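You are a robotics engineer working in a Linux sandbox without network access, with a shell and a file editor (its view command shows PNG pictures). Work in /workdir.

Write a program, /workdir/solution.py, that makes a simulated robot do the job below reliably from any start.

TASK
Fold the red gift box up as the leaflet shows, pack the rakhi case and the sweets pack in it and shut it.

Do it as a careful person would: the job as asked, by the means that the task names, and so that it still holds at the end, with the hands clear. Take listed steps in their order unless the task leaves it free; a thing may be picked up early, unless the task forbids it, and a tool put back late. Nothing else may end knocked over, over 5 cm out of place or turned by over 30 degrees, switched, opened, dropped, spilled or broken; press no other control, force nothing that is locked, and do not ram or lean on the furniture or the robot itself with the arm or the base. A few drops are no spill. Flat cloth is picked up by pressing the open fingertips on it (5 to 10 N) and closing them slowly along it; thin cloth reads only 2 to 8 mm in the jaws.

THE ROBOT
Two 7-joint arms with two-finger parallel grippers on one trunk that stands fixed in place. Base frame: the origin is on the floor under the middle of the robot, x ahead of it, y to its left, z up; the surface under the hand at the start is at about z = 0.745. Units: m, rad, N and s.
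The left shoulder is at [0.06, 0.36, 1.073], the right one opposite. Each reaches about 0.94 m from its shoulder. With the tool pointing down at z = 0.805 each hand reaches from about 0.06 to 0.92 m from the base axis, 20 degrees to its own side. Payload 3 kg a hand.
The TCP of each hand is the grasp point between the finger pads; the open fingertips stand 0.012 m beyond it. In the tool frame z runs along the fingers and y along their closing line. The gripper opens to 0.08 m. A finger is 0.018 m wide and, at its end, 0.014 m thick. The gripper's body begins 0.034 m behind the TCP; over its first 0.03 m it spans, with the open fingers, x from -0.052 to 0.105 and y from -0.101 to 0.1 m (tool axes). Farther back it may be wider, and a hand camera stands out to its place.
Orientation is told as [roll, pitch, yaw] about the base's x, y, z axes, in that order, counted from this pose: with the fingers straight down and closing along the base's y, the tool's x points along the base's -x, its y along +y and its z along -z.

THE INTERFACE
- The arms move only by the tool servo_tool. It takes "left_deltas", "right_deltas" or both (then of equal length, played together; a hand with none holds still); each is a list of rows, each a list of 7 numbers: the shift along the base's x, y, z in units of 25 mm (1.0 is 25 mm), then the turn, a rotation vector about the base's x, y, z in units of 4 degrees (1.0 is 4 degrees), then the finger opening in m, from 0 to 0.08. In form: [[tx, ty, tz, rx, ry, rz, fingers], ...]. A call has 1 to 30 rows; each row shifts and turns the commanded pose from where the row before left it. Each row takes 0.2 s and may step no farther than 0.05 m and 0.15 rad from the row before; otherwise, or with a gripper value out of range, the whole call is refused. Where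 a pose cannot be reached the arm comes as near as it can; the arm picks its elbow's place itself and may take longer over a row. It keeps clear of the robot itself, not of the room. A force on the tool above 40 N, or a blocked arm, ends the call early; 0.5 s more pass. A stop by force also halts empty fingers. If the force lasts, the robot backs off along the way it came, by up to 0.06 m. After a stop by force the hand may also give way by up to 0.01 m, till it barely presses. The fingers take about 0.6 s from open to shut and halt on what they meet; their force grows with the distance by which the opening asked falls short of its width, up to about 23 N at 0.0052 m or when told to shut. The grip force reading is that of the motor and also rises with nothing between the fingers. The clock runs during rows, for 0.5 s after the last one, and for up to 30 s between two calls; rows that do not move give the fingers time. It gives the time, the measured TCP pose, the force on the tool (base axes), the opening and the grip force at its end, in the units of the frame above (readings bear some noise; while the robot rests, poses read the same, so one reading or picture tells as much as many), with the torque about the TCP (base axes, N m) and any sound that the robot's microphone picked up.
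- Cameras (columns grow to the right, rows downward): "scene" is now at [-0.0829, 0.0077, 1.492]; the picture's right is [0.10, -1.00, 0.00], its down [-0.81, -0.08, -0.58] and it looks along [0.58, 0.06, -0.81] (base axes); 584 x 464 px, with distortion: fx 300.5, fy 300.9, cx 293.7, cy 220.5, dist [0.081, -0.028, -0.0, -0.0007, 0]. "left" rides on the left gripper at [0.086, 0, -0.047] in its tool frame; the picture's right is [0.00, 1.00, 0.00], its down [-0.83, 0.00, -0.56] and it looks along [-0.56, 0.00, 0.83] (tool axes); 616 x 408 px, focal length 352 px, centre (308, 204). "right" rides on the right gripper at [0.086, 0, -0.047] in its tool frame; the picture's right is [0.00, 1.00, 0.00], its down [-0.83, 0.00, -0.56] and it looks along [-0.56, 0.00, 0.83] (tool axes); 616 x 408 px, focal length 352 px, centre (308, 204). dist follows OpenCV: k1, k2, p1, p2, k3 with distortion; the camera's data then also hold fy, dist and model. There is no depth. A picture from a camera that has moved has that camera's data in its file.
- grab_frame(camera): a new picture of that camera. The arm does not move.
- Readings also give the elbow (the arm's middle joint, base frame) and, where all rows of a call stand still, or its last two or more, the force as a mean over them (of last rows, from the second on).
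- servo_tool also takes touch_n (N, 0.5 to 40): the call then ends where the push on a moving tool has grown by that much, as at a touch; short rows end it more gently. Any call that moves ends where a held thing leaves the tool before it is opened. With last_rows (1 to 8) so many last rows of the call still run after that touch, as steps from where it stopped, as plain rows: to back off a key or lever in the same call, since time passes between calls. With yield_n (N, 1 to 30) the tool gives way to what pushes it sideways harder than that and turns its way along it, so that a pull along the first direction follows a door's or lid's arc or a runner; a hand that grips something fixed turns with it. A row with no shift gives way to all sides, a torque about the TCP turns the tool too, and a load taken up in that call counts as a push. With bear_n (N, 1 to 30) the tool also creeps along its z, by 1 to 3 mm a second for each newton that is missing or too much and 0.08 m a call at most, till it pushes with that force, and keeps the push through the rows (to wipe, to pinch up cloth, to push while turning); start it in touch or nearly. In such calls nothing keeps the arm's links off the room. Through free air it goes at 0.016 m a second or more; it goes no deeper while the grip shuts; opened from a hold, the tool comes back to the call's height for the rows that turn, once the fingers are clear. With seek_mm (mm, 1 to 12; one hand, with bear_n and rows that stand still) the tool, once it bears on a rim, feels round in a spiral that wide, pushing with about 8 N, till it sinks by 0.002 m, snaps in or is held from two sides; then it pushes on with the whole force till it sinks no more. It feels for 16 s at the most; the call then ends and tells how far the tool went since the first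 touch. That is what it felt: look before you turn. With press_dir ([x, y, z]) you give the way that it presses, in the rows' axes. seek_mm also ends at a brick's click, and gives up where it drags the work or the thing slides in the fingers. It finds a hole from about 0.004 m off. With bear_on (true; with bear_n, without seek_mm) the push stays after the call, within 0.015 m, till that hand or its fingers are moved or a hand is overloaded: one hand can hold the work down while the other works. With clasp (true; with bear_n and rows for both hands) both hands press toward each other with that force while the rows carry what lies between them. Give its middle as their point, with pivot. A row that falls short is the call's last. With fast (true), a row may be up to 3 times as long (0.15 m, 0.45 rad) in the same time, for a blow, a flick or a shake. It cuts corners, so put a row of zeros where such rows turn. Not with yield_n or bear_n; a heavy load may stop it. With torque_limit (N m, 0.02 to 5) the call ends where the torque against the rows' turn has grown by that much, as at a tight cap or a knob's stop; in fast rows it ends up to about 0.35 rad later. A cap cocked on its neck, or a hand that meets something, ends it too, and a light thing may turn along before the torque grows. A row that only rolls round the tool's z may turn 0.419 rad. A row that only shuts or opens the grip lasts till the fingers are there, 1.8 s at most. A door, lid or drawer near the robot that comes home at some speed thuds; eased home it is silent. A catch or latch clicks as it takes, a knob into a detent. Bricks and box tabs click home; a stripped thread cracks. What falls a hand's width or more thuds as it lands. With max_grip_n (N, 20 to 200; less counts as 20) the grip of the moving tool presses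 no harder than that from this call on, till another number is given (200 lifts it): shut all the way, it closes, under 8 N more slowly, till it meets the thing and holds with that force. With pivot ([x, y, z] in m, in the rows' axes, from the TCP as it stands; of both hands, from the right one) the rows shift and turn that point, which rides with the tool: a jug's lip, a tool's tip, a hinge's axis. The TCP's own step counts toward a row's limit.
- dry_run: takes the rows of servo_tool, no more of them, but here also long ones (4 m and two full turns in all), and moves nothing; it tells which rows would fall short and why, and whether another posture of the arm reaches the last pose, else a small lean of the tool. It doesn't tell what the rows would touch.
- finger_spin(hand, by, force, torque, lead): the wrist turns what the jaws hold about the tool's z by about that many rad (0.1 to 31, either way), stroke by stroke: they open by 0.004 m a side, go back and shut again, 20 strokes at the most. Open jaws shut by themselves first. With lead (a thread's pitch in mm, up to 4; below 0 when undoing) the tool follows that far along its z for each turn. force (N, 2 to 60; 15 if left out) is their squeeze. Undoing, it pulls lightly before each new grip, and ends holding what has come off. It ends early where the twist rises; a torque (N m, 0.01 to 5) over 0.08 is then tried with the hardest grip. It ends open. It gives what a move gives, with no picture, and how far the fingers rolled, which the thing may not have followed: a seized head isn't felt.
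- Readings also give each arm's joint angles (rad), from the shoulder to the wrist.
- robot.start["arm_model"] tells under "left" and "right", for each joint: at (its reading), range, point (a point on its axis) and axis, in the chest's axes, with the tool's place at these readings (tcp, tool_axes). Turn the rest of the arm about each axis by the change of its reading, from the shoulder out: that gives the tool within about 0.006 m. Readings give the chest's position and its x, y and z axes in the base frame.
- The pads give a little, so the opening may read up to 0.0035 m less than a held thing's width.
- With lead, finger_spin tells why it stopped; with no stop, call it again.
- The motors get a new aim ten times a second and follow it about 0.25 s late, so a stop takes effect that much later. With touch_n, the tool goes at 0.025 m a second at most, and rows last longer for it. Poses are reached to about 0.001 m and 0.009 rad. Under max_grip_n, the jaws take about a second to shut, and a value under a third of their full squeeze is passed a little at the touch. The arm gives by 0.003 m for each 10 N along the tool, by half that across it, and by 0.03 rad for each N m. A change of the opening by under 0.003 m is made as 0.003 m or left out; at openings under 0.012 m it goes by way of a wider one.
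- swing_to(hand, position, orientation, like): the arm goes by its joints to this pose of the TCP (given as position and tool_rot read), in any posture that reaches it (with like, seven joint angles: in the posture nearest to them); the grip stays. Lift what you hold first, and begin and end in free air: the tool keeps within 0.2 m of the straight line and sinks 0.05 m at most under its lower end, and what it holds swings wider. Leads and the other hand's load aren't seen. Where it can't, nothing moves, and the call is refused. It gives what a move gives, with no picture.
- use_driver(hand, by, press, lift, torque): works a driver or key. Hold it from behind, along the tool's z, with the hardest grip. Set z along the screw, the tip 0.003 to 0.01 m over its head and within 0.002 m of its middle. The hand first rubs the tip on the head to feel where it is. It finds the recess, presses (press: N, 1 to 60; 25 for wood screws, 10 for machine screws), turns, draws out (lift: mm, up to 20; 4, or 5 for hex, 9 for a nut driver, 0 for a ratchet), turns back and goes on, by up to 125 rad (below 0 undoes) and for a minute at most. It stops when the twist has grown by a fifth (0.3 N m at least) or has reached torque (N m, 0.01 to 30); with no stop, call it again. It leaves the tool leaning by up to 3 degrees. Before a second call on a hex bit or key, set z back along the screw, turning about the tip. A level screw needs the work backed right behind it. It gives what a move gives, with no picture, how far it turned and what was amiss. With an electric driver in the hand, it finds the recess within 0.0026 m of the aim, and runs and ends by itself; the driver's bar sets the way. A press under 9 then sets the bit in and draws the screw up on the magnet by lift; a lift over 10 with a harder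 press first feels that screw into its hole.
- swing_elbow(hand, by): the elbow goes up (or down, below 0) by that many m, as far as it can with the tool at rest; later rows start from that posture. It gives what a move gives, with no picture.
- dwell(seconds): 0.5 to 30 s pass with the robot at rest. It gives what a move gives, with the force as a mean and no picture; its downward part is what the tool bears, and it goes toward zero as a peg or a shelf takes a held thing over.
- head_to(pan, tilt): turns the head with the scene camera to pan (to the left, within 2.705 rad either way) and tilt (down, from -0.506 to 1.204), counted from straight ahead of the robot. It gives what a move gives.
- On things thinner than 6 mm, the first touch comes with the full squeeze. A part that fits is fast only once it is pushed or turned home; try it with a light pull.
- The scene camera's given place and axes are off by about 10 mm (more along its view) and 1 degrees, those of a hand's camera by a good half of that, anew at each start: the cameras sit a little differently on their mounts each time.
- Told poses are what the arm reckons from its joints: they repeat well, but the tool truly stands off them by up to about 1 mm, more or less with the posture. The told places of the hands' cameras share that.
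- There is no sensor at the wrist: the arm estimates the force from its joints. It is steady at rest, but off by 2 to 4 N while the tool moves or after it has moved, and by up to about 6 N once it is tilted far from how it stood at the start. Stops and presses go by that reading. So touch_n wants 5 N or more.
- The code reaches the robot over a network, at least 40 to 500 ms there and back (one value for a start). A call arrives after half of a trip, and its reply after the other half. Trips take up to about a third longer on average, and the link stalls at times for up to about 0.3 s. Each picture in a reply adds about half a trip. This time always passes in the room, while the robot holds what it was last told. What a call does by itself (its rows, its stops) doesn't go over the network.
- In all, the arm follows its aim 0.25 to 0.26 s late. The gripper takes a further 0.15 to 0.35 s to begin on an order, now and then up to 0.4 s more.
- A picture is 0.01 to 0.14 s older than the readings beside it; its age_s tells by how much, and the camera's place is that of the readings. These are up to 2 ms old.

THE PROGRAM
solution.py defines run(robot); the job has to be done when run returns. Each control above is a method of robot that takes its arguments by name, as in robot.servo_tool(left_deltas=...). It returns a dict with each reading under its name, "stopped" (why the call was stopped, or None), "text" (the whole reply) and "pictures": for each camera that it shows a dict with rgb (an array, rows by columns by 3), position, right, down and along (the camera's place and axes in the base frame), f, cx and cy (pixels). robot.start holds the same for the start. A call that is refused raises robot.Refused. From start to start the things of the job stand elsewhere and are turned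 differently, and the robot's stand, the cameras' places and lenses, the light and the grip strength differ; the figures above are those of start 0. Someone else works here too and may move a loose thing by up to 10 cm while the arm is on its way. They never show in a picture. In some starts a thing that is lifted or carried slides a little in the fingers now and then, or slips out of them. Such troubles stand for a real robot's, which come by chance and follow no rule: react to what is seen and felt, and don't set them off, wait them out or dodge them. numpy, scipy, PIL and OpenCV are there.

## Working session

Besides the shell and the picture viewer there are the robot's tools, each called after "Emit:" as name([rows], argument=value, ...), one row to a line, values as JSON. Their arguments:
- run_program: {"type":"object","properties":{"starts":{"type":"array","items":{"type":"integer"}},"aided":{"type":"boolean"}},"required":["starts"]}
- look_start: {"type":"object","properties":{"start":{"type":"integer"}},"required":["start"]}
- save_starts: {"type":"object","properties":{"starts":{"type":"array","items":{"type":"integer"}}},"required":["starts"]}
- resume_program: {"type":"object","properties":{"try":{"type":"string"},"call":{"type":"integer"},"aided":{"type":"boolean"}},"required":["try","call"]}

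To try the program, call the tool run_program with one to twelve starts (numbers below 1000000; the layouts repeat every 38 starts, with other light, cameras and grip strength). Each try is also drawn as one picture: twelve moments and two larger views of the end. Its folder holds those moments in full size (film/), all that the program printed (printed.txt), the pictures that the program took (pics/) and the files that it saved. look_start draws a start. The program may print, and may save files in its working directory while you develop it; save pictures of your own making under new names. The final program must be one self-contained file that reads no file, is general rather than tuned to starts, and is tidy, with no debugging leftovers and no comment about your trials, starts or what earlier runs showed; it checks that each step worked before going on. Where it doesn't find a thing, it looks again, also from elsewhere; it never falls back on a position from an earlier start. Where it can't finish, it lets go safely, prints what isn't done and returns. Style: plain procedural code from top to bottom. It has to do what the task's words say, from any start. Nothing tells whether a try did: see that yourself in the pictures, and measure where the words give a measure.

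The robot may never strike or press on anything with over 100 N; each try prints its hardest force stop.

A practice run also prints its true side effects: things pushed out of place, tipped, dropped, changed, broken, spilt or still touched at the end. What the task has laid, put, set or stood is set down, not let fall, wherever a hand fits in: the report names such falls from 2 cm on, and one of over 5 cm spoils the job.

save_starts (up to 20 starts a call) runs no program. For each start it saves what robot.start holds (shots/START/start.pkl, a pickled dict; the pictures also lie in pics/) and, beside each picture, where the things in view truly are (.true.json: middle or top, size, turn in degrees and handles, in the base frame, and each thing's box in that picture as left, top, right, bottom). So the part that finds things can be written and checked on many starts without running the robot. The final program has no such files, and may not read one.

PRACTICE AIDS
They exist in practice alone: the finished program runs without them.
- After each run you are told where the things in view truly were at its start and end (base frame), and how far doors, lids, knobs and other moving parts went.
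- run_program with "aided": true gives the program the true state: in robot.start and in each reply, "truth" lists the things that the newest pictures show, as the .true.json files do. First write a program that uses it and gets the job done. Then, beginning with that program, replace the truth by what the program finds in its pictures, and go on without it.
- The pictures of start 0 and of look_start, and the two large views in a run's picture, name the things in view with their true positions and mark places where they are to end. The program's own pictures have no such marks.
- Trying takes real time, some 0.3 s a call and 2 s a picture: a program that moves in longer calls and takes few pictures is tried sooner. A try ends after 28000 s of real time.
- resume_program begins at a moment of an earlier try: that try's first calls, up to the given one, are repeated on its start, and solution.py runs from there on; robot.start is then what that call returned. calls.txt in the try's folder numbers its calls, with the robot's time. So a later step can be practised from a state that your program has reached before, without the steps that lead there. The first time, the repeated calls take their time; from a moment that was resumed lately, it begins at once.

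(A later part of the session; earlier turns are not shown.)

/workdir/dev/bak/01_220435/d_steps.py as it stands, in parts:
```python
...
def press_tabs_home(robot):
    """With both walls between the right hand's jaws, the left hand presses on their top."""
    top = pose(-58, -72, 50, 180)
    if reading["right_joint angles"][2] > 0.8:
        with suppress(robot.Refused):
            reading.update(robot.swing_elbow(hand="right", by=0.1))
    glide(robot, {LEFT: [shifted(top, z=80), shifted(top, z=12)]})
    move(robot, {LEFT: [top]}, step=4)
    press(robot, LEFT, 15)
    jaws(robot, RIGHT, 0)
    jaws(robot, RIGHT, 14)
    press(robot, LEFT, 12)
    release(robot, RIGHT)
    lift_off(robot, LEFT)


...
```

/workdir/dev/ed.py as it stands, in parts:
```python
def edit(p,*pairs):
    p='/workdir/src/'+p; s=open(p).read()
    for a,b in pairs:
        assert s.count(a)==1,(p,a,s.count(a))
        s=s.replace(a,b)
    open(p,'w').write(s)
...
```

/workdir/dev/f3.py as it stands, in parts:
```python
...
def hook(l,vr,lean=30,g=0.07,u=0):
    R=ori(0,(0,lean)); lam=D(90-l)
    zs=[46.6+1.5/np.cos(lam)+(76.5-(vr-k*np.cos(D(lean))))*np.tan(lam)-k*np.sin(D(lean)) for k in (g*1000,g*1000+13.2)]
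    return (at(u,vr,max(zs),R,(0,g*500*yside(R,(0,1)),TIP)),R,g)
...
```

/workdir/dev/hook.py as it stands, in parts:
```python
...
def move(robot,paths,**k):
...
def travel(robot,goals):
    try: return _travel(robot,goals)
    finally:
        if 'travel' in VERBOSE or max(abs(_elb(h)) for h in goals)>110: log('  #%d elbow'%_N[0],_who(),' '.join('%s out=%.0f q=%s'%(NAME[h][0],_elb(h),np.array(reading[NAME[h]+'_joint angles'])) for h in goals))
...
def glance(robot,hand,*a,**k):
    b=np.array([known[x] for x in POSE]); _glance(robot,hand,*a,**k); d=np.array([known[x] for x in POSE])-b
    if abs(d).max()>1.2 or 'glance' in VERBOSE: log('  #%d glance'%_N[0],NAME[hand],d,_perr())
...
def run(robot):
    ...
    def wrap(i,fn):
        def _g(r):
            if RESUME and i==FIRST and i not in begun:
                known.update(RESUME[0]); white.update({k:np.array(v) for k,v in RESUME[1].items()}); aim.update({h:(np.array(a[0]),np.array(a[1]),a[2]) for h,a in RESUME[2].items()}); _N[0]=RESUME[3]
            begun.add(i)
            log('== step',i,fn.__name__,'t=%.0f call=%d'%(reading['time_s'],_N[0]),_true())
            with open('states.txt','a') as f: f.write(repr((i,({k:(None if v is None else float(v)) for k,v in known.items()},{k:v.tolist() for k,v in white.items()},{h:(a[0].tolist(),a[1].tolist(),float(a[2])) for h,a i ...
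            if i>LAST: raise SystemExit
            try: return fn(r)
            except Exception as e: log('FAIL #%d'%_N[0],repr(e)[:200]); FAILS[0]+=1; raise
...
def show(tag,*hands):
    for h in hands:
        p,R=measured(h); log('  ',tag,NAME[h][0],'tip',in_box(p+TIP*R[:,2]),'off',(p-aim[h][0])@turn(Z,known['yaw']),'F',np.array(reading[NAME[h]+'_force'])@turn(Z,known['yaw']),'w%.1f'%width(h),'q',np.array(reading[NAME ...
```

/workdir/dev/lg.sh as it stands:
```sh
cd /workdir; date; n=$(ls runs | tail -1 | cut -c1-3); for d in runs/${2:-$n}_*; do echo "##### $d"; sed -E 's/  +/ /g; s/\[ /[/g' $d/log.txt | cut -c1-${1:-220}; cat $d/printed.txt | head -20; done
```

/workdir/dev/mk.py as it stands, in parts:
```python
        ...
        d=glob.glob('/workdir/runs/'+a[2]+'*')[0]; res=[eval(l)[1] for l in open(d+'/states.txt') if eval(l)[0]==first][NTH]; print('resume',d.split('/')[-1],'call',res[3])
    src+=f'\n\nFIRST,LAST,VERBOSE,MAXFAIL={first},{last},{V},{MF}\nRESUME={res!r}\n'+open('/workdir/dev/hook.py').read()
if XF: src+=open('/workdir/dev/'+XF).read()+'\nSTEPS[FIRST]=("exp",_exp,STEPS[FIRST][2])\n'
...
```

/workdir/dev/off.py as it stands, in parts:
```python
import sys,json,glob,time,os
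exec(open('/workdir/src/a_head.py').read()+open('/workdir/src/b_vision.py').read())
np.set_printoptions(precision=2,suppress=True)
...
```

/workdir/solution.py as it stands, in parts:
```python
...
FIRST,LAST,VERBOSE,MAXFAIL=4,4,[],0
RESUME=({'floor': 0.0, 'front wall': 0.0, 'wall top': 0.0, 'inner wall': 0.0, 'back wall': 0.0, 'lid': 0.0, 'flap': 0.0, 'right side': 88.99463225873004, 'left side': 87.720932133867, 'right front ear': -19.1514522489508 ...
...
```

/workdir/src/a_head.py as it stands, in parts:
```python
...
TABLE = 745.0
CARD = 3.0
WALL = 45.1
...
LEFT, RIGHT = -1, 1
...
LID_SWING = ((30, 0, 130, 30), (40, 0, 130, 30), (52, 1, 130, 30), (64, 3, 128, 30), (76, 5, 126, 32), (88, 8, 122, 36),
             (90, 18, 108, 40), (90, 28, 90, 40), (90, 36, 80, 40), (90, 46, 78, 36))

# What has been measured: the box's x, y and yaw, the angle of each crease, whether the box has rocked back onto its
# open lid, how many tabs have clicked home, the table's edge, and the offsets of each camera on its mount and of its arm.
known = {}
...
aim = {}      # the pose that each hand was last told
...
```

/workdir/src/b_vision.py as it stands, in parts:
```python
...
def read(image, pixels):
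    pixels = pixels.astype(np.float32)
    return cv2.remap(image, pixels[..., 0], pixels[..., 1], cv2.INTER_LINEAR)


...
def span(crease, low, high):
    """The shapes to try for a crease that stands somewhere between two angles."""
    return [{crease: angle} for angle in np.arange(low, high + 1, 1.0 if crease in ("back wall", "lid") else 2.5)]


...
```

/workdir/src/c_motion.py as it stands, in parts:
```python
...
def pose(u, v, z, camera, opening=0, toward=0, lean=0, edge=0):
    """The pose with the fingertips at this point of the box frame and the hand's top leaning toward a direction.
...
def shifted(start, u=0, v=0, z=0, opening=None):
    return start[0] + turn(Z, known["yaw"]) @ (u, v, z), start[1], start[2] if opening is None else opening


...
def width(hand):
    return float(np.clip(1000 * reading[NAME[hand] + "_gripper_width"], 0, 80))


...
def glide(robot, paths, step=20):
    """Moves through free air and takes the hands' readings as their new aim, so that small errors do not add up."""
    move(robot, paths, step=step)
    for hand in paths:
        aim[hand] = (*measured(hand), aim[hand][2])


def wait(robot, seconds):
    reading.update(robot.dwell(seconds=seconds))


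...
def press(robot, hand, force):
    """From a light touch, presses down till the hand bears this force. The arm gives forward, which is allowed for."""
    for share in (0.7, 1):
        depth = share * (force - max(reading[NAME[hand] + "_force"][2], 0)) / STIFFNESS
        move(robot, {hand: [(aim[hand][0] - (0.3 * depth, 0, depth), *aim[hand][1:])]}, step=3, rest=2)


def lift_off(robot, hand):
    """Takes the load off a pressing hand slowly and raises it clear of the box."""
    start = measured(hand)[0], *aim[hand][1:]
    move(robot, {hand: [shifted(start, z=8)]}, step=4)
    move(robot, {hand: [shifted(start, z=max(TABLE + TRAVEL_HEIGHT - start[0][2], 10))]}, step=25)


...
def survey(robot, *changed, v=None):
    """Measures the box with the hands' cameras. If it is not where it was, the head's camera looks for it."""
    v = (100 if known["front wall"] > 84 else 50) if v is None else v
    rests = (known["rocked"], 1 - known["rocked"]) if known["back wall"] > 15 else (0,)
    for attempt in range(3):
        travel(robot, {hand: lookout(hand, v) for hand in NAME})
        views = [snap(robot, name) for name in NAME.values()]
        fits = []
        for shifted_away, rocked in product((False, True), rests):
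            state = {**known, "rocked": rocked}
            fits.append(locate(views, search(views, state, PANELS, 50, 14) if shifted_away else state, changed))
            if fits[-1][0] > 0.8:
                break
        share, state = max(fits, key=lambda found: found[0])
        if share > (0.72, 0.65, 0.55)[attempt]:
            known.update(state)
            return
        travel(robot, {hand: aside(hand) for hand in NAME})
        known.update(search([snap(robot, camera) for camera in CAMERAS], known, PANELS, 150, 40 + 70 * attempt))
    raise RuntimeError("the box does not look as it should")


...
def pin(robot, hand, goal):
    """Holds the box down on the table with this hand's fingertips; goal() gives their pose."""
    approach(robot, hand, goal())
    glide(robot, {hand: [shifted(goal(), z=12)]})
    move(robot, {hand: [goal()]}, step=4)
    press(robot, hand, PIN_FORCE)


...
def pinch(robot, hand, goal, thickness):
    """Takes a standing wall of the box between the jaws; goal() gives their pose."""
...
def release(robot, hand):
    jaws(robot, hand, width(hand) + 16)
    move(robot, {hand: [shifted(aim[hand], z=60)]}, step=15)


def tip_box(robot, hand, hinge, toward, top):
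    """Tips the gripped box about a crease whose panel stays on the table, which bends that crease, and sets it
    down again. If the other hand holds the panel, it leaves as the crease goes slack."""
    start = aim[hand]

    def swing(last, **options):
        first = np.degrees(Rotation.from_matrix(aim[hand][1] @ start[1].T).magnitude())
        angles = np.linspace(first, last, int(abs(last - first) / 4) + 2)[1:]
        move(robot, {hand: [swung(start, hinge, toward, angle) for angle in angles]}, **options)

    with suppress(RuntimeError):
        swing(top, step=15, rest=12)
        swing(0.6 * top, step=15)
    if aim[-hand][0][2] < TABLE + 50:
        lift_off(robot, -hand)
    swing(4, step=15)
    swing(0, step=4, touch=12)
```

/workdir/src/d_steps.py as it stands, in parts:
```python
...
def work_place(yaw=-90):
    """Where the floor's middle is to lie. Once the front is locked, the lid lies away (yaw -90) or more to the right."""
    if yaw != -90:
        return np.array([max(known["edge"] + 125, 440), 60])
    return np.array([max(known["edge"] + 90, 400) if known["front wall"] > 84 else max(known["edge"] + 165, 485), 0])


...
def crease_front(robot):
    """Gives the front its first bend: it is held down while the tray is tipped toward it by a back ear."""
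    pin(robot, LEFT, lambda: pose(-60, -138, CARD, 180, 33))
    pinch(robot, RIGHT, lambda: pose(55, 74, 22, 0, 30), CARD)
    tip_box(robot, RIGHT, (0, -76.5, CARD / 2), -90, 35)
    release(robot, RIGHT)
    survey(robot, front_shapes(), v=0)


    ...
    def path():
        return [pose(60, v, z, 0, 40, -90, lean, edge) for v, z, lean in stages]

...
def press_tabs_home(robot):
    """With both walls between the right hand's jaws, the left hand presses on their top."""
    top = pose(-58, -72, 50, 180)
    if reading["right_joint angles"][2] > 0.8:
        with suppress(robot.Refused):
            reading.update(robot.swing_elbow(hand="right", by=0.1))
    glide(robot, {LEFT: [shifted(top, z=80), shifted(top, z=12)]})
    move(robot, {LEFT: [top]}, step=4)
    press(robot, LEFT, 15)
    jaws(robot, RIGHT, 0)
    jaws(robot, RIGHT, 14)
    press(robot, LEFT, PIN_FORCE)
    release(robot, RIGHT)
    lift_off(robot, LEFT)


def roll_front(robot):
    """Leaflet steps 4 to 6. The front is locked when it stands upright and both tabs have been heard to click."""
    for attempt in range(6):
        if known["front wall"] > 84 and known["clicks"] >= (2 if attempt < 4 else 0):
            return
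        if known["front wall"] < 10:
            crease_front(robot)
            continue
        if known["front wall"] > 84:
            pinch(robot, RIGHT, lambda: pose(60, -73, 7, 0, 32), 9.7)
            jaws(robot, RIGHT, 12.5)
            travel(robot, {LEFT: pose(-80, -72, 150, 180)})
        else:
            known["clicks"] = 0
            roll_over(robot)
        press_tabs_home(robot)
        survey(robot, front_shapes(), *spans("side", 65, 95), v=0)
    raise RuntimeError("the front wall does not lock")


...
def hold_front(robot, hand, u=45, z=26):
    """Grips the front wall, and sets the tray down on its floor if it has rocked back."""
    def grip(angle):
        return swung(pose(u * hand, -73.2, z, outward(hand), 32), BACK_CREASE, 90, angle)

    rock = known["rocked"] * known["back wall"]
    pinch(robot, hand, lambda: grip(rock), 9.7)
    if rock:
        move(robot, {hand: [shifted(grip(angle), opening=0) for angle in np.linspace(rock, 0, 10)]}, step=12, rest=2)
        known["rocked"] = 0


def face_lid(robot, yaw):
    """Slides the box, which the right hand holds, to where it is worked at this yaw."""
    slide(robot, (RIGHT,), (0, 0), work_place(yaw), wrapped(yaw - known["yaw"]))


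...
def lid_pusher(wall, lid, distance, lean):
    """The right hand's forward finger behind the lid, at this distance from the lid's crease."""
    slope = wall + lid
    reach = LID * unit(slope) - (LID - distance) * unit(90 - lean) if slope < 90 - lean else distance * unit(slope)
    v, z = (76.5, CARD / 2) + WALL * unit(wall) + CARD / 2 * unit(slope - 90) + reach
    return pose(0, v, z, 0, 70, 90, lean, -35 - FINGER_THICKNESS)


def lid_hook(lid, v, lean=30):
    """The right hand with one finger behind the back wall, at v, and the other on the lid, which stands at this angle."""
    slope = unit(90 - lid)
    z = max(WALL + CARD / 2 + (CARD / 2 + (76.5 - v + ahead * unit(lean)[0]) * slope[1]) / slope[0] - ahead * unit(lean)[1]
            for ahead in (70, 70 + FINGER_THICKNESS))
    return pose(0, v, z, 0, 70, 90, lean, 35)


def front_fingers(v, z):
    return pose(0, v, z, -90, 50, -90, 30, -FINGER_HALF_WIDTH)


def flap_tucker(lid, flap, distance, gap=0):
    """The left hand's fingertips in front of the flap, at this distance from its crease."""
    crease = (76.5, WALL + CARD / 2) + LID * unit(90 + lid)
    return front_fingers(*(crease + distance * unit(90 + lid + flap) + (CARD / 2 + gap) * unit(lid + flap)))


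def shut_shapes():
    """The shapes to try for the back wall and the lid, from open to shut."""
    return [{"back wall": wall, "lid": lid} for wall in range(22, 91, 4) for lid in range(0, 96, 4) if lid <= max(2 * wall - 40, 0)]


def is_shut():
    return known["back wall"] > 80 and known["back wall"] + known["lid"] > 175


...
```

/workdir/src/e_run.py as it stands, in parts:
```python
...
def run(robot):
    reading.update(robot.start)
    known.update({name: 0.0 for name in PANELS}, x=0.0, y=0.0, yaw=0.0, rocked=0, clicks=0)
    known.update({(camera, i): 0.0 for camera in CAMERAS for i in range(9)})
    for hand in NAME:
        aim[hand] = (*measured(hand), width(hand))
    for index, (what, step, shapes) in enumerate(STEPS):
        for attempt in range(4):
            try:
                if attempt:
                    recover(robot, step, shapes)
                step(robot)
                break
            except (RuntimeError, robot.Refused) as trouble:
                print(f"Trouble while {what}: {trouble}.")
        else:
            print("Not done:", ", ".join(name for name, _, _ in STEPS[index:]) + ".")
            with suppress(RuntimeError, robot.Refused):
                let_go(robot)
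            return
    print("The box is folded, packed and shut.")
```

Emit:
resume_program(try="082_start20", call=185, aided=true)

```text
start 20: the program ran to its end; ended at 393 s after 20 calls; force stops 0; side effects: post box is still touched; picture: runs/086_start20/film.png
truly, at the start (base frame, m): red gift box middle [0.453, -0.031, 0.746], turned -84.0 degrees; rakhi case middle [0.439, 0.257, 0.754], turned -37.0 degrees; red gift box inside top [0.454, -0.031, 0.748], turned -84.0 degrees; sweets pack middle [0.458, -0.212, 0.754], turned 159.0 degrees; red gift box right back ear middle [0.561, -0.125, 0.746], turned to 0.0 degrees (shut 90.0, open 0.0); red gift box right lid wing middle [0.657, -0.105, 0.746], turned to 0.0 degrees (shut 90.0, open 0.0); red gift box right side middle [0.463, -0.135, 0.746], turned to 0.0 degrees (shut 90.0, open 0.0); red gift box back wall middle [0.551, -0.021, 0.746], turned to -0.0 degrees (shut 90.0, open 0.0); orange t-shirt middle [0.671, 0.455, 0.777], its own corners (two of the hem, then the upper outer ends) [[0.592, 0.45, 0.746], [0.664, 0.458, 0.746], [0.72, 0.356, 0.746], [0.616, 0.532, 0.746]], the middle of its top edge [0.755, 0.432, 0.75], 20% lying open; red gift box lid middle [0.645, -0.012, 0.746], turned to 0.0 degrees (shut 90.0, open 0.0); red gift box right front ear middle [0.362, -0.145, 0.746], turned to -0.0 degrees (shut 90.0, open 0.0); red gift box left back ear middle [0.54, 0.082, 0.746], turned to 0.0 degrees (shut 90.0, open 0.0); red gift box lid flap middle [0.734, -0.003, 0.746], turned to 0.0 degrees (shut 90.0, open 0.0); red gift box left lid wing middle [0.638, 0.082, 0.746], turned to 0.0 degrees (shut 90.0, open 0.0); red gift box left side middle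 [0.442, 0.072, 0.746], turned to 0.0 degrees (shut 90.0, open 0.0); red gift box front wall middle [0.354, -0.041, 0.746], turned to -0.0 degrees (shut 90.0, open 0.0)
truly, at the end (base frame, m): red gift box middle [0.476, -0.004, 0.746], turned -88.0 degrees; rakhi case middle [0.44, 0.375, 0.754], turned 0.0 degrees; red gift box inside top [0.477, -0.004, 0.748], turned -88.0 degrees; sweets pack middle [0.439, -0.375, 0.754], turned 180.0 degrees; red gift box right side middle [0.478, -0.086, 0.769], turned to 88.9 degrees (shut 90.0, open 0.0); red gift box left front ear middle [0.397, 0.051, 0.773], turned to 83.7 degrees (shut 90.0, open 0.0); red gift box right back ear middle [0.576, -0.091, 0.769], turned to -19.9 degrees (shut 90.0, open 0.0); red gift box right front ear middle [0.379, -0.099, 0.769], turned to -19.9 degrees (shut 90.0, open 0.0); red gift box back wall middle [0.575, -0.001, 0.746], turned to 0.0 degrees (shut 90.0, open 0.0); red gift box front wall middle [0.376, -0.007, 0.747], turned to 0.1 degrees (shut 90.0, open 0.0); red gift box left side middle [0.473, 0.081, 0.769], turned to 80.4 degrees (shut 90.0, open 0.0); red gift box wall top middle [0.35, -0.008, 0.747], turned to -0.0 degrees (shut 90.0, open 0.0); red gift box left back ear middle [0.549, 0.059, 0.773], turned to 85.4 degrees (shut 90.0, open 0.0); red gift box inner wall middle [0.325, -0.009, 0.747], turned to -0.0 degrees (shut 90.0, open 0.0); red gift box right lid wing middle [0.675, -0.092, 0.747], turned to 1.3 degrees (shut 90.0, open 0.0); red gift box lid middle [0.669, 0.002, 0.747], turned to -0.0 degrees (shut 90.0, open 0.0)
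truly, parts that move: red gift box right back ear turns from 90 (shut) to 0 (open) degrees: 0 at the start, -42.1 to 0.2 on the way, -19.9 at the end; red gift box right lid wing turns from 90 (shut) to 0 (open) degrees: 0 at the start, 0 to 1.6 on the way, 1.3 at the end; red gift box right side turns from 90 (shut) to 0 (open) degrees: 0 at the start, 0 to 149.9 on the way, 88.9 at the end; red gift box back wall turns from 90 (shut) to 0 (open) degrees: -0 at the start, -0.4 to 5.5 on the way, 0 at the end; red gift box lid turns from 90 (shut) to 0 (open) degrees: 0 at the start, -0.2 to 0.3 on the way, -0 at the end; red gift box right front ear turns from 90 (shut) to 0 (open) degrees: -0 at the start, -42.2 to 0.1 on the way, -19.9 at the end; red gift box left back ear turns from 90 (shut) to 0 (open) degrees: 0 at the start, -28.6 to 151.2 on the way, 85.4 at the end; red gift box lid flap turns from 90 (shut) to 0 (open) degrees: 0 at the start, 0 to 0 on the way, 0 at the end
```

```bash
cd /workdir && bash dev/lg.sh 250 | head -40
```

```text
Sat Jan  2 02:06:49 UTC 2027
##### runs/086_start20
== step 4 _exp t=348 call=185 LS=87 RS=89 LFE=-13 RFE=-20 LBE=-13 RBE=-20
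#186 glide<travel l F[0.2 -0.6 -0.7] q[-0.18, -0.29, 0.3, 2.44, 0.1, 0.99, -1.51] el[48. 333. 1398.] r F[1.3 0.9 -0.7] q[0.28, 0.3, 0.33, 2.34, -0.2, 0.52, -0.84] el[215.2 -288.8 1351.8]
#188 glide<pin l F[0.7 -0.1 -0.6] q[-0.18, -0.3, 0.3, 2.44, 0.1, 0.99, -1.51] el[48. 333. 1398.] r F[0.3 0.2 -0.7] q[0.35, 0.5, 0.23, 2.3, -0.32, 0.36, -0.75] el[262.8 -266. 1311. ]
#189 pin<hold_floor l F[0.4 0.5 -0.4] q[-0.18, -0.29, 0.3, 2.44, 0.1, 0.99, -1.51] el[48. 333. 1398.] r F[1.5 0.3 0.3] q[0.35, 0.53, 0.22, 2.3, -0.33, 0.33, -0.75] el[270. -264.1 1303.9]
#190 press<pin l F[0.3 0.5 -0.4] q[-0.18, -0.29, 0.3, 2.44, 0.1, 0.99, -1.51] el[48. 333. 1398.] r F[0.3 -2.4 11.8] q[0.35, 0.53, 0.22, 2.3, -0.34, 0.33, -0.75] el[270. -264.1 1303.9]
#191 press<pin l F[0.3 0.4 -0.5] q[-0.18, -0.29, 0.3, 2.44, 0.1, 0.99, -1.51] el[48. 333. 1398.] r F[2.9 -3.8 20.5] q[0.35, 0.53, 0.22, 2.3, -0.34, 0.33, -0.75] el[270. -264.1 1303.9]
#192 glide<travel l F[-0.7 -0.1 0.9] q[-0.01, 0.41, 0.4, 2.24, 0.01, 0.46, -1.2] el[255.1 328.9 1333. ] r F[2.4 -3.5 20.8] q[0.35, 0.53, 0.22, 2.3, -0.34, 0.33, -0.75] el[270. -264.1 1303.9]
 #193 glance left [1.3 -0.8 -0.2] box(477,-5,-88) err(1.2,-0.5,-0.2)
#194 glide<fold_ear l F[-1. 0.4 0.4] q[0.02, 0.51, 0.36, 2.22, -0.03, 0.39, -1.18] el[280.1 326.1 1311.9] r F[2.4 -3.6 21.2] q[0.35, 0.54, 0.22, 2.3, -0.34, 0.33, -0.75] el[270. -264.1 1303.9]
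#196 fold_ear l F[1.4 -2.6 -1.1] q[0.18, 0.53, 0.34, 2.24, -0.06, 0.31, -1.01] el[279. 293. 1306.] r F[2.6 -2.9 20.6] q[0.35, 0.54, 0.22, 2.3, -0.34, 0.33, -0.75] el[270. -264.1 1303.9]
#198 fold_ear l F[0.3 -2.7 -0.7] q[0.03, 0.45, 0.39, 2.18, -0.02, 0.46, -1.15] el[265.9 323.1 1323.9] r F[2.8 -3.3 20.8] q[0.35, 0.54, 0.22, 2.3, -0.34, 0.33, -0.75] el[270. -264.1 1303.9]
#199 glide<travel l F[0.2 -0.2 -0.2] q[0.21, 0.04, 0.48, 2.79, 0.51, 0.23, -1.34] el[136.1 305. 1386. ] r F[1.9 -2.4 21.1] q[0.35, 0.54, 0.22, 2.3, -0.34, 0.33, -0.75] el[270. -264.1 1303.9]
 #200 glance left [-1.6 0.4 0. ] box(476,-5,-88) err(-0.4,-1.0,-0.2)
#201 glide<fold_ear l F[-0.8 -0.7 0.1] q[0.22, 0.2, 0.47, 2.77, 0.5, 0.09, -1.36] el[184. 295.1 1367.9] r F[2.2 -2.5 21. ] q[0.35, 0.54, 0.22, 2.3, -0.34, 0.33, -0.75] el[270. -264.1 1303.9]
#203 fold_ear l F[-1.5 -1. -0.7] q[0.49, 0.36, 0.22, 2.54, 0.38, 0.15, -1.22] el[215. 256. 1340.9] r F[2.3 -1.9 20.7] q[0.35, 0.54, 0.22, 2.3, -0.34, 0.33, -0.75] el[270. -264.1 1303.9]
#205 fold_ear l F[-0.4 -0.7 -0.9] q[0.38, 0.07, 0.35, 2.77, 0.52, 0.22, -1.32] el[142.2 296.9 1383. ] r F[2.6 -3.5 21.7] q[0.35, 0.54, 0.22, 2.3, -0.34, 0.33, -0.75] el[270. -264.1 1303.9]
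== step 5 roll_front t=393 call=205 LS=80 LFE=84 LBE=85
END t=393 box(476,-5,-88) err(-0.4,-1.0,-0.2) LS=80 RS=89 LFE=84 RFE=-20 LBE=85 RBE=-20 FW=0 WT=-0 IW=-0 BW=0 LID=-0 LW=1 RW=1 edge 247.0
```

```bash
cd /workdir && cat dev/ed.py && cat > /tmp/e.py <<'E'
import sys; sys.path.insert(0,'dev')
from ed import *
edit('src/c_motion.py','''        swing(0.6 * top, step=15)
    if aim[-hand][0][2] < TABLE + 50:
        lift_off(robot, -hand)
    swing(4, step=15)
''','''        swing(0.6 * top, step=15)
    if width(hand) < 1:
        raise RuntimeError("the box has slipped from the jaws")
    if aim[-hand][0][2] < TABLE + 50:
        lift_off(robot, -hand)
    swing(9, step=15)
''')
edit('src/c_motion.py','''(100 if known["front wall"] > 84 else 50)''','''(100 if known["locked"] else 50)''')
edit('src/d_steps.py','''400) if known["front wall"] > 84 else''','''400) if known["locked"] else''')
edit('src/d_steps.py','''pose(55, 74, 22, 0, 30)''','''pose(55, 74, 12, 0, 30)''')
edit('src/d_steps.py','''    press(robot, LEFT, 15)''','''    press(robot, LEFT, 12)''')
edit('src/d_steps.py','''        if known["front wall"] > 84 and known["clicks"] >= (2 if attempt < 4 else 0):
            return
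''','''        known["locked"] = known["front wall"] > 84 and known["clicks"] >= (2 if attempt < 4 else 0)
        if known["locked"]:
            return
''')
edit('src/d_steps.py','''    rock = known["rocked"] * known["back wall"]
    pinch(robot, hand, lambda: grip(rock), 9.7)
    if rock:
        move(robot, {hand: [shifted(grip(angle), opening=0) for angle in np.linspace(rock, 0, 10)]}, step=12, rest=2)
        known["rocked"] = 0
''','''    rock = known["rocked"] * known["back wall"]
    pinch(robot, hand, lambda: grip(rock), 9.7)
    if rock:
        arc = [shifted(grip(angle), opening=0) for angle in np.linspace(rock, 0, 10)]
        move(robot, {hand: arc[:-3]}, step=12)
        known["rocked"] = 0
        if move(robot, {hand: arc[-3:]}, step=4, touch=14):
            release(robot, hand)
            hold_front(robot, hand, u, z)
''')
s=open('src/d_steps.py').read()
s=s[:s.index('def is_shut():')]+'''def swing_lid_over(robot):
    """The right hand brings the open lid over, while the left backs the box up."""
    hold_front(robot, RIGHT, 40)
    face_lid(robot, -180)
    release(robot, RIGHT)
    survey(robot, shut_shapes(), span("flap", 40, 100))
    pin(robot, LEFT, lambda: pose(0, -73, WALL + CARD, -90))
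    lift_off(robot, LEFT)
    travel(robot, {RIGHT: shifted(lid_pusher(*LID_SWING[0]), v=30, z=90), LEFT: front_fingers(-100, 100)})
    glance(robot, LEFT)
    glide(robot, {RIGHT: [shifted(lid_pusher(*LID_SWING[0]), v=30)], LEFT: [front_fingers(-92, 32)]})
    move(robot, {LEFT: [front_fingers(-78.5, 32)]}, step=5)
    move(robot, {RIGHT: [lid_pusher(*stage) for stage in LID_SWING]}, step=8)
    glide(robot, {LEFT: [front_fingers(-120, 35), front_fingers(-125, 65)]}, step=15)
    move(robot, {RIGHT: [lid_hook(56, 83, 32), lid_hook(64, 81)]}, step=5)


def tuck_flap(robot):
    """The right hand lowers the lid, while the left bends the flap in till its edge has passed the front wall."""
    move(robot, {RIGHT: [lid_hook(70, 80), lid_hook(71, 77)]}, step=5, rest=1)
    move(robot, {LEFT: [flap_tucker(71, 55, 28, 4)]}, step=10)
    move(robot, {LEFT: [flap_tucker(71, flap, 28) for flap in (65, 80, 95, 104)]}, step=4, rest=1)
    move(robot, {RIGHT: [lid_hook(lid, 77) for lid in (75, 78, 82)],
                 LEFT: [flap_tucker(75, 104, 23), flap_tucker(78, 104, 17), flap_tucker(80, 100, 12.5)]}, step=3, rest=1)
    move(robot, {LEFT: [shifted(aim[LEFT], v=-40, z=10)]}, step=6)
    move(robot, {RIGHT: [lid_hook(85, 78), lid_hook(90, 78)]}, step=3, touch=18)
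    wait(robot, 8)
    move(robot, {RIGHT: [shifted(aim[RIGHT], v=6, z=12)]}, step=3)
    move(robot, {RIGHT: [shifted(aim[RIGHT], v=40, z=30)]}, step=10)


def shut_lid(robot):
    """Leaflet step 9. A lid that has come to rest just short of shut only has its flap tucked in again."""
    for attempt in range(5):
        slope = known["back wall"] + known["lid"]
        if slope > 175 and known["back wall"] > 80:
            return
        if slope < 150:
            swing_lid_over(robot)
        else:
            travel(robot, {RIGHT: shifted(lid_hook(64, 90), z=50), LEFT: front_fingers(-125, 100)})
            glance(robot, LEFT)
            glide(robot, {RIGHT: [lid_hook(64, 88)], LEFT: [front_fingers(-125, 65)]})
        tuck_flap(robot)
        known["flap"] = 90
        survey(robot, shut_shapes(), v=0)
    raise RuntimeError("the lid does not stay shut")
'''
open('src/d_steps.py','w').write(s+'\n')
edit('src/e_run.py','''    if known["front wall"] > 84:''','''    if known["locked"]:''')
edit('src/e_run.py','''rocked=0, clicks=0)''','''rocked=0, clicks=0, locked=False)''')
edit('src/a_head.py','''# open lid, how many tabs have clicked home, the table's edge, and the offsets of each camera on its mount and of its arm.''','''# open lid, how many tabs have clicked home, whether the front is locked, the table's edge, and the offsets of each
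# camera on its mount and of its arm.''')
edit('dev/hook.py','''known.update(RESUME[0]);''','''known.update({'locked':FIRST>5,**RESUME[0]});''')
E
python3 /tmp/e.py && tail -c 300 src/d_steps.py | cat -A | tail -4; python3 dev/mk.py 11 11 082_start19 -n 2 -f 0 -v shut_lid,tuck_flap,swing_lid_over
```

```text
def edit(p,*pairs):
    p='/workdir/src/'+p; s=open(p).read()
    for a,b in pairs:
        assert s.count(a)==1,(p,a,s.count(a))
        s=s.replace(a,b)
    open(p,'w').write(s)
def between(p,a,b,new):
    p='/workdir/src/'+p; s=open(p).read(); i=s.index(a); j=s.index(b,i) if b else len(s); open(p,'w').write(s[:i]+new+s[j:])
resume 082_start19 call 622Traceback (most recent call last):
  File "/tmp/e.py", line 3, in <module>
    edit('src/c_motion.py','''        swing(0.6 * top, step=15)
    ~~~~^^^^^^^^^^^^^^^^^^^^^^^^^^^^^^^^^^^^^^^^^^^^^^^^^^^^^^^
        if aim[-hand][0][2] < TABLE + 50:
        ^^^^^^^^^^^^^^^^^^^^^^^^^^^^^^^^^
    ...<7 lines>...
        swing(9, step=15)
        ^^^^^^^^^^^^^^^^^
    ''')
    ^^^^
  File "/workdir/dev/ed.py", line 2, in edit
    p='/workdir/src/'+p; s=open(p).read()
                           ~~~~^^^
FileNotFoundError: [Errno 2] No such file or directory: '/workdir/src/src/c_motion.py'
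```

```bash
cd /workdir && sed -i "s|^from ed import \*|from ed import edit as _e\ndef edit(p,a,b): _e('../'+p,(a,b))|" /tmp/e.py && python3 /tmp/e.py && tail -c 100 src/d_steps.py | cat -A | tail -4; python3 dev/mk.py 11 11 082_start19 -n 1 -f 0 -v shut_lid,tuck_flap,swing_lid_over
```

```text
 90$
        survey(robot, shut_shapes(), v=0)$
    raise RuntimeError("the lid does not stay shut")$
$
resume 082_start19 call 612
```

Emit:
resume_program(try="082_start19", call=612, aided=true)

```text
start 19: the program ran to its end; ended at 1319 s after 15 calls; force stops 0; side effects: none; picture: runs/087_start19/film.png
truly, at the start (base frame, m): red gift box middle [0.471, 0.08, 0.746], turned -109.0 degrees; rakhi case middle [0.478, 0.291, 0.754], turned -163.0 degrees; red gift box inside top [0.473, 0.079, 0.748], turned -109.0 degrees; sweets pack middle [0.44, -0.184, 0.754], turned 123.0 degrees; red gift box right back ear middle [0.531, -0.05, 0.746], turned to 0.0 degrees (shut 90.0, open 0.0); red gift box right lid wing middle [0.627, -0.072, 0.746], turned to 0.0 degrees (shut 90.0, open 0.0); red gift box left front ear middle [0.408, 0.211, 0.746], turned to -0.0 degrees (shut 90.0, open 0.0); red gift box right side middle [0.438, -0.019, 0.746], turned to 0.0 degrees (shut 90.0, open 0.0); red gift box left side middle [0.504, 0.178, 0.746], turned to 0.0 degrees (shut 90.0, open 0.0); red gift box back wall middle [0.565, 0.048, 0.746], turned to -0.0 degrees (shut 90.0, open 0.0); red gift box lid middle [0.654, 0.018, 0.746], turned to 0.0 degrees (shut 90.0, open 0.0); red gift box wall top middle [0.352, 0.12, 0.746], turned to -0.0 degrees (shut 90.0, open 0.0); red gift box front wall middle [0.377, 0.111, 0.746], turned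 to -0.0 degrees (shut 90.0, open 0.0); red gift box inner wall middle [0.328, 0.128, 0.746], turned to 0.0 degrees (shut 90.0, open 0.0); red gift box lid flap middle [0.739, -0.01, 0.746], turned to 0.0 degrees (shut 90.0, open 0.0); red gift box right front ear middle [0.341, 0.014, 0.746], turned to -0.0 degrees (shut 90.0, open 0.0)
truly, at the end (base frame, m): red gift box wall top middle [0.436, 0.119, 0.791], turned to 94.5 degrees (shut 90.0, open 0.0); red gift box lid flap middle [0.437, 0.111, 0.776], turned to 87.5 degrees (shut 90.0, open 0.0); red gift box front wall middle [0.436, 0.122, 0.769], turned to 89.4 degrees (shut 90.0, open 0.0); red gift box back wall middle [0.443, -0.032, 0.769], turned to 87.1 degrees (shut 90.0, open 0.0); red gift box inner wall middle [0.436, 0.115, 0.769], turned to 84.5 degrees (shut 90.0, open 0.0); red gift box lid middle [0.44, 0.038, 0.793], turned to 91.7 degrees (shut 90.0, open 0.0); red gift box right lid wing middle [0.364, 0.038, 0.776], turned to 93.6 degrees (shut 90.0, open 0.0); red gift box left lid wing middle [0.516, 0.045, 0.776], turned to 92.6 degrees (shut 90.0, open 0.0); red gift box left side middle [0.521, 0.049, 0.769], turned to 89.7 degrees (shut 90.0, open 0.0); red gift box right side middle [0.358, 0.042, 0.769], turned to 90.1 degrees (shut 90.0, open 0.0); orange t-shirt middle [0.671, 0.454, 0.777], its own corners (two of the hem, then the upper outer ends) [[0.592, 0.45, 0.746], [0.664, 0.458, 0.746], [0.72, 0.356, 0.746], [0.616, 0.531, 0.746]], the middle of its top edge [0.755, 0.432, 0.75], 20% lying open
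truly, parts that move: red gift box right back ear turns from 90 (shut) to 0 (open) degrees: 0 at the start, 0 to 90 on the way, 89.4 at the end; red gift box right lid wing turns from 90 (shut) to 0 (open) degrees: 0 at the start, 0 to 94.4 on the way, 93.6 at the end; red gift box left front ear turns from 90 (shut) to 0 (open) degrees: -0 at the start, -0 to -0 on the way, -0 at the end; red gift box right side turns from 90 (shut) to 0 (open) degrees: 0 at the start, 0 to 90.1 on the way, 90.1 at the end; red gift box left side turns from 90 (shut) to 0 (open) degrees: 0 at the start, 0 to 89.7 on the way, 89.7 at the end; red gift box back wall turns from 90 (shut) to 0 (open) degrees: -0 at the start, -0 to 90.6 on the way, 87.1 at the end; red gift box lid turns from 90 (shut) to 0 (open) degrees: 0 at the start, -0.5 to 91.7 on the way, 91.7 at the end; red gift box wall top turns from 90 (shut) to 0 (open) degrees: -0 at the start, -0 to 94.5 on the way, 94.5 at the end
```

```bash
cd /workdir && bash dev/lg.sh 190 | head -40
```

```text
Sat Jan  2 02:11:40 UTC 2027
##### runs/087_start19
== step 11 shut_lid t=1282 call=612 LS=90 RS=90 LBE=89 RBE=89 FW=89 WT=94 IW=84 BW=86 LID=80 LW=93 RW=94 FL=88
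 #615 shut_lid r[0.6 57.5 55.3] F[1.8 0.5 1. ] w69.9 l[-0. -132.5 60.4] F[-0.6 1.2 -2.5] w49.8 
 #616 tuck_flap r[0.1 47. 51.1] F[0.7 0.1 0.7] w69.9 
 #617 tuck_flap l[-0. -92.6 77.9] F[-2. -1.8 -3. ] w49.8 
 #618 tuck_flap l[0.8 -71.8 61.7] F[0.9 -1.7 -1.1] w49.8 LID=76 FL=98
 #619 tuck_flap r[-0.9 47.8 40.3] F[1.2 1.6 5.3] w70.3 l[0.5 -74.4 54.4] F[-0.6 -0.5 -0.9] w49.8 LID=84 FL=91
 #620 tuck_flap l[0.3 -114.4 64.7] F[-0.7 1.3 -3.4] w49.8 
 #621 tuck_flap r[-0. 47.3 30.7] F[3.1 -2.3 4.2] w70.3 LID=92 FL=88
 #623 tuck_flap r[-0.2 53.8 41.9] F[2.2 -1. -0.8] w69.9 
 #624 tuck_flap r[-0.4 93.9 72.5] F[2.2 -1.3 -0.9] w69.9 
#627 t=1318 survey ok=0.87 box(440,46,-177) err(-0.2,0.6,-0.3) BW=89/87 LID=87/92 1.5s
== step 12 <lambda> t=1318 call=627 
END t=1318 box(440,46,-177) err(-0.2,0.6,-0.3) LS=90 RS=90 LBE=89 RBE=89 FW=89 WT=94 IW=84 BW=87 LID=92 LW=93 RW=94 FL=88 edge 249.0
```

```bash
cd /workdir; cat > dev/x1.py <<'E'
def _exp(robot):
    swing_lid_over(robot)
    move(robot, {RIGHT: [lid_hook(70, 80), lid_hook(71, 77)]}, step=5, rest=1)
    move(robot, {RIGHT: [lid_hook(85, 78), lid_hook(90, 78)]}, step=3, touch=18)
    wait(robot, 8)
    move(robot, {RIGHT: [shifted(aim[RIGHT], v=6, z=12)]}, step=3)
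    move(robot, {RIGHT: [shifted(aim[RIGHT], v=40, z=30)]}, step=10)
    known["flap"] = 90
    survey(robot, shut_shapes(), v=0)
    shut_lid(robot)
E
python3 dev/mk.py 11 11 082_start19 -n 0 -x x1.py -f 1 -v shut_lid,tuck_flap,swing_lid_over,_exp
```

```text
resume 082_start19 call 560
```

Emit:
resume_program(try="082_start19", call=560, aided=true)

```text
start 19: the program ran to its end; ended at 1309 s after 65 calls; force stops 1, the hardest at 49 N; side effects: post box front is still touched; post box lid is still touched; picture: runs/088_start19/film.png
truly, at the start (base frame, m): red gift box middle [0.471, 0.08, 0.746], turned -109.0 degrees; rakhi case middle [0.478, 0.291, 0.754], turned -163.0 degrees; red gift box inside top [0.473, 0.079, 0.748], turned -109.0 degrees; sweets pack middle [0.44, -0.184, 0.754], turned 123.0 degrees; red gift box right back ear middle [0.531, -0.05, 0.746], turned to 0.0 degrees (shut 90.0, open 0.0); red gift box right lid wing middle [0.627, -0.072, 0.746], turned to 0.0 degrees (shut 90.0, open 0.0); red gift box left front ear middle [0.408, 0.211, 0.746], turned to -0.0 degrees (shut 90.0, open 0.0); red gift box right side middle [0.438, -0.019, 0.746], turned to 0.0 degrees (shut 90.0, open 0.0); red gift box left side middle [0.504, 0.178, 0.746], turned to 0.0 degrees (shut 90.0, open 0.0); red gift box back wall middle [0.565, 0.048, 0.746], turned to -0.0 degrees (shut 90.0, open 0.0); red gift box lid middle [0.654, 0.018, 0.746], turned to 0.0 degrees (shut 90.0, open 0.0); red gift box wall top middle [0.352, 0.12, 0.746], turned to -0.0 degrees (shut 90.0, open 0.0); red gift box front wall middle [0.377, 0.111, 0.746], turned to -0.0 degrees (shut 90.0, open 0.0); red gift box inner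 wall middle [0.328, 0.128, 0.746], turned to 0.0 degrees (shut 90.0, open 0.0); red gift box lid flap middle [0.739, -0.01, 0.746], turned to 0.0 degrees (shut 90.0, open 0.0); red gift box right front ear middle [0.341, 0.014, 0.746], turned to -0.0 degrees (shut 90.0, open 0.0)
truly, at the end (base frame, m): red gift box middle [0.438, 0.062, 0.746], turned -179.0 degrees; rakhi case middle [0.44, 0.092, 0.757], turned 1.0 degrees; sweets pack middle [0.44, 0.025, 0.757], turned 1.0 degrees; red gift box wall top middle [0.437, 0.135, 0.792], turned to 87.6 degrees (shut 90.0, open 0.0); red gift box front wall middle [0.437, 0.139, 0.769], turned to 89.4 degrees (shut 90.0, open 0.0); red gift box lid middle [0.439, 0.005, 0.845], turned to 62.9 degrees (shut 90.0, open 0.0); red gift box inner wall middle [0.437, 0.131, 0.77], turned to 91.4 degrees (shut 90.0, open 0.0); red gift box left lid wing middle [0.515, 0.021, 0.838], turned to 92.7 degrees (shut 90.0, open 0.0); red gift box back wall middle [0.439, -0.026, 0.766], turned to 61.8 degrees (shut 90.0, open 0.0); red gift box right lid wing middle [0.363, 0.02, 0.838], turned to 94.1 degrees (shut 90.0, open 0.0); red gift box lid flap middle [0.438, 0.063, 0.905], turned to 51.6 degrees (shut 90.0, open 0.0); red gift box left back ear middle [0.495, -0.011, 0.769], turned to 89.8 degrees (shut 90.0, open 0.0); red gift box right back ear middle [0.383, -0.012, 0.769], turned to 89.1 degrees (shut 90.0, open 0.0); red gift box left side middle [0.52, 0.062, 0.769], turned to 89.1 degrees (shut 90.0, open 0.0); red gift box right side middle [0.357, 0.061, 0.769], turned to 90.1 degrees (shut 90.0, open 0.0); orange t-shirt middle [0.671, 0.454, 0.777], its own corners (two of the hem, then the upper outer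 ends) [[0.592, 0.45, 0.746], [0.664, 0.458, 0.746], [0.72, 0.356, 0.746], [0.616, 0.531, 0.746]], the middle of its top edge [0.755, 0.432, 0.75], 20% lying open
truly, parts that move: red gift box right back ear turns from 90 (shut) to 0 (open) degrees: 0 at the start, 0 to 90.1 on the way, 89.1 at the end; red gift box right lid wing turns from 90 (shut) to 0 (open) degrees: 0 at the start, 0 to 94.4 on the way, 94.1 at the end; red gift box left front ear turns from 90 (shut) to 0 (open) degrees: -0 at the start, -0 to 90 on the way, 89.6 at the end; red gift box right side turns from 90 (shut) to 0 (open) degrees: 0 at the start, 0 to 90.1 on the way, 90.1 at the end; red gift box left side turns from 90 (shut) to 0 (open) degrees: 0 at the start, 0 to 89.1 on the way, 89.1 at the end; red gift box back wall turns from 90 (shut) to 0 (open) degrees: -0 at the start, -0 to 90.5 on the way, 61.8 at the end; red gift box lid turns from 90 (shut) to 0 (open) degrees: 0 at the start, -0.5 to 85.6 on the way, 62.9 at the end; red gift box wall top turns from 90 (shut) to 0 (open) degrees: -0 at the start, -0 to 87.7 on the way, 87.6 at the end
Trouble while exp: stopped in row 14 (right hand): the force on the tool passed its limit at 49 N (the readings are from after the stop); the commanded pose is now the measured one.
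```

```bash
cd /workdir && bash dev/lg.sh 190 | head -70
```

```text
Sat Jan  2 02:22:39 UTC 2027
##### runs/088_start19
== step 11 _exp t=1166 call=560 LS=89 RS=90 LBE=86 RBE=87 FW=89 WT=83 IW=96 BW=37 LW=93 RW=94 FL=64
#574 t=1194 survey ok=0.90 box(437,60,-180) err(0.3,-0.6,-0.1) WT=89/82 BW=35 LID=3/-0 FL=64/64 1.7s
 #585 swing_lid_over r[-0.1 304.6 59.1] F[2.2 0.7 2.5] w69.5 l[-0.9 -99.3 27.6] F[-0.4 0. -1.2] w49.8 LFE=90 RFE=90 WT=88 IW=92
 #586 swing_lid_over l[0.3 -86.5 27.9] F[-1.2 0.9 -1.3] w49.8 
 #588 swing_lid_over r[-0.3 60.6 73.7] F[-1.4 1.1 3.3] w69.5 LBE=90 RBE=90 BW=90 LID=45
 #589 swing_lid_over l[0.4 -133.3 60. ] F[0.4 0.7 -1.7] w49.8 
 #590 swing_lid_over r[-0.5 51.5 58.8] F[3.2 -0.2 1.8] w69.5 LID=61
#598 t=1251 survey ok=0.89 box(436,66,-180) err(-0.4,-0.5,0.1) BW=54/52 LID=50/52 FL=90/52 1.7s
 #600 glance right [1.3 0.5 -0.1] box(437,66,-180) err(0.9,0.1,0.0)
#610 t=1274 survey ok=0.94 box(439,60,-180) err(0.1,-0.6,0.2) BW=52/51 LID=50/51 FL=40/52 1.5s
 #622 swing_lid_over r[0.5 305.5 59.4] F[2.2 -0.2 0.9] w69.9 l[-0.5 -100.2 27. ] F[-1.8 0.7 -1.9] w50.2 LBE=87 RBE=87 BW=51 LID=51 FL=52
 #623 swing_lid_over l[-0. -86.9 27.4] F[-0.5 1. -1.4] w50.2 
 STOP #625 swing_lid_over<shut_lid stopped in row 14 (right hand): the force on the tool passed its limit at 49 N ( [0.37, 0.34, 0.1, 2.52, 1.51, 0.43, -2.55] [0.48, 0.27, 0.17, 2.41, 1.64, 
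 #625 swing_lid_over r[-4.1 69.8 99.3] F[3.1 1.1 4.5] w70.3 LBE=90 RBE=89 BW=62 LID=63
FAIL #625 RuntimeError('stopped in row 14 (right hand): the force on the tool passed its limit at 49 N (the readings are from after the stop); the commanded pose is now the measured one')
END t=1308 box(439,61,-180) err(0.6,-2.4,-0.6) LS=89 RS=90 LFE=90 RFE=90 LBE=90 RBE=89 FW=89 WT=88 IW=91 BW=62 LID=63 LW=93 RW=94 FL=52 edge 249.0
Trouble while exp: stopped in row 14 (right hand): the force on the tool passed its limit at 49 N (the readings are from after the stop); the commanded pose is now the measured one.
```

```bash
cd /workdir && cat > /tmp/e.py <<'E'
import sys; sys.path.insert(0,'dev')
from ed import *
edit('a_head.py',('''             (90, 18, 108, 40), (90, 28, 90, 40), (90, 36, 80, 40), (90, 46, 78, 36))
''','''             (90, 18, 108, 40), (90, 28, 90, 40), (90, 36, 80, 40), (90, 46, 78, 36), (90, 56, 72, 32))
# A lid that is already bent is pushed low, so that the back wall stands before the wings come down to the ears.
LID_RESWING = ((45, 45, 30, 36), (55, 52, 24, 36), (68, 56, 20, 36), (80, 60, 18, 33), (90, 62, 20, 32), (90, 63, 45, 31))
'''),(''', (90, 56, 72, 32))''',''')'''))
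edit('d_steps.py',('''    move(robot, {RIGHT: [lid_pusher(*stage) for stage in LID_SWING]}, step=8)
    glide(robot, {LEFT: [front_fingers(-120, 35), front_fingers(-125, 65)]}, step=15)
    move(robot, {RIGHT: [lid_hook(56, 83, 32), lid_hook(64, 81)]}, step=5)
''','''    bent = known["lid"] > 25
    move(robot, {RIGHT: [lid_pusher(*stage) for stage in (LID_RESWING if bent else LID_SWING)]}, step=8)
    glide(robot, {LEFT: [front_fingers(-120, 35), front_fingers(-125, 65)]}, step=15)
    move(robot, {RIGHT: [lid_hook(63 if bent else 56, 83, 32), lid_hook(64, 81)]}, step=5)
'''))
E
python3 /tmp/e.py; cat >> dev/x1.py <<'E'
_mv=move
def move(robot,paths,**k):
    if list(paths)==[RIGHT] and len(paths[RIGHT])==len(LID_RESWING) and known['lid']>25:
        for g in paths[RIGHT]:
            _mv(robot,{RIGHT:[g]},**k); robot.grab_frame(camera='scene'); show('stage',RIGHT)
        return False
    return _mv(robot,paths,**k)
E
python3 dev/mk.py 11 11 082_start19 -n 0 -x x1.py -f 1 -v shut_lid,tuck_flap,swing_lid_over,_exp; grep -n "LID_" src/a_head.py
```

```text
resume 082_start19 call 560
77:LID_SWING = ((30, 0, 130, 30), (40, 0, 130, 30), (52, 1, 130, 30), (64, 3, 128, 30), (76, 5, 126, 32), (88, 8, 122, 36),
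80:LID_RESWING = ((45, 45, 30, 36), (55, 52, 24, 36), (68, 56, 20, 36), (80, 60, 18, 33), (90, 62, 20, 32), (90, 63, 45, 31))
```

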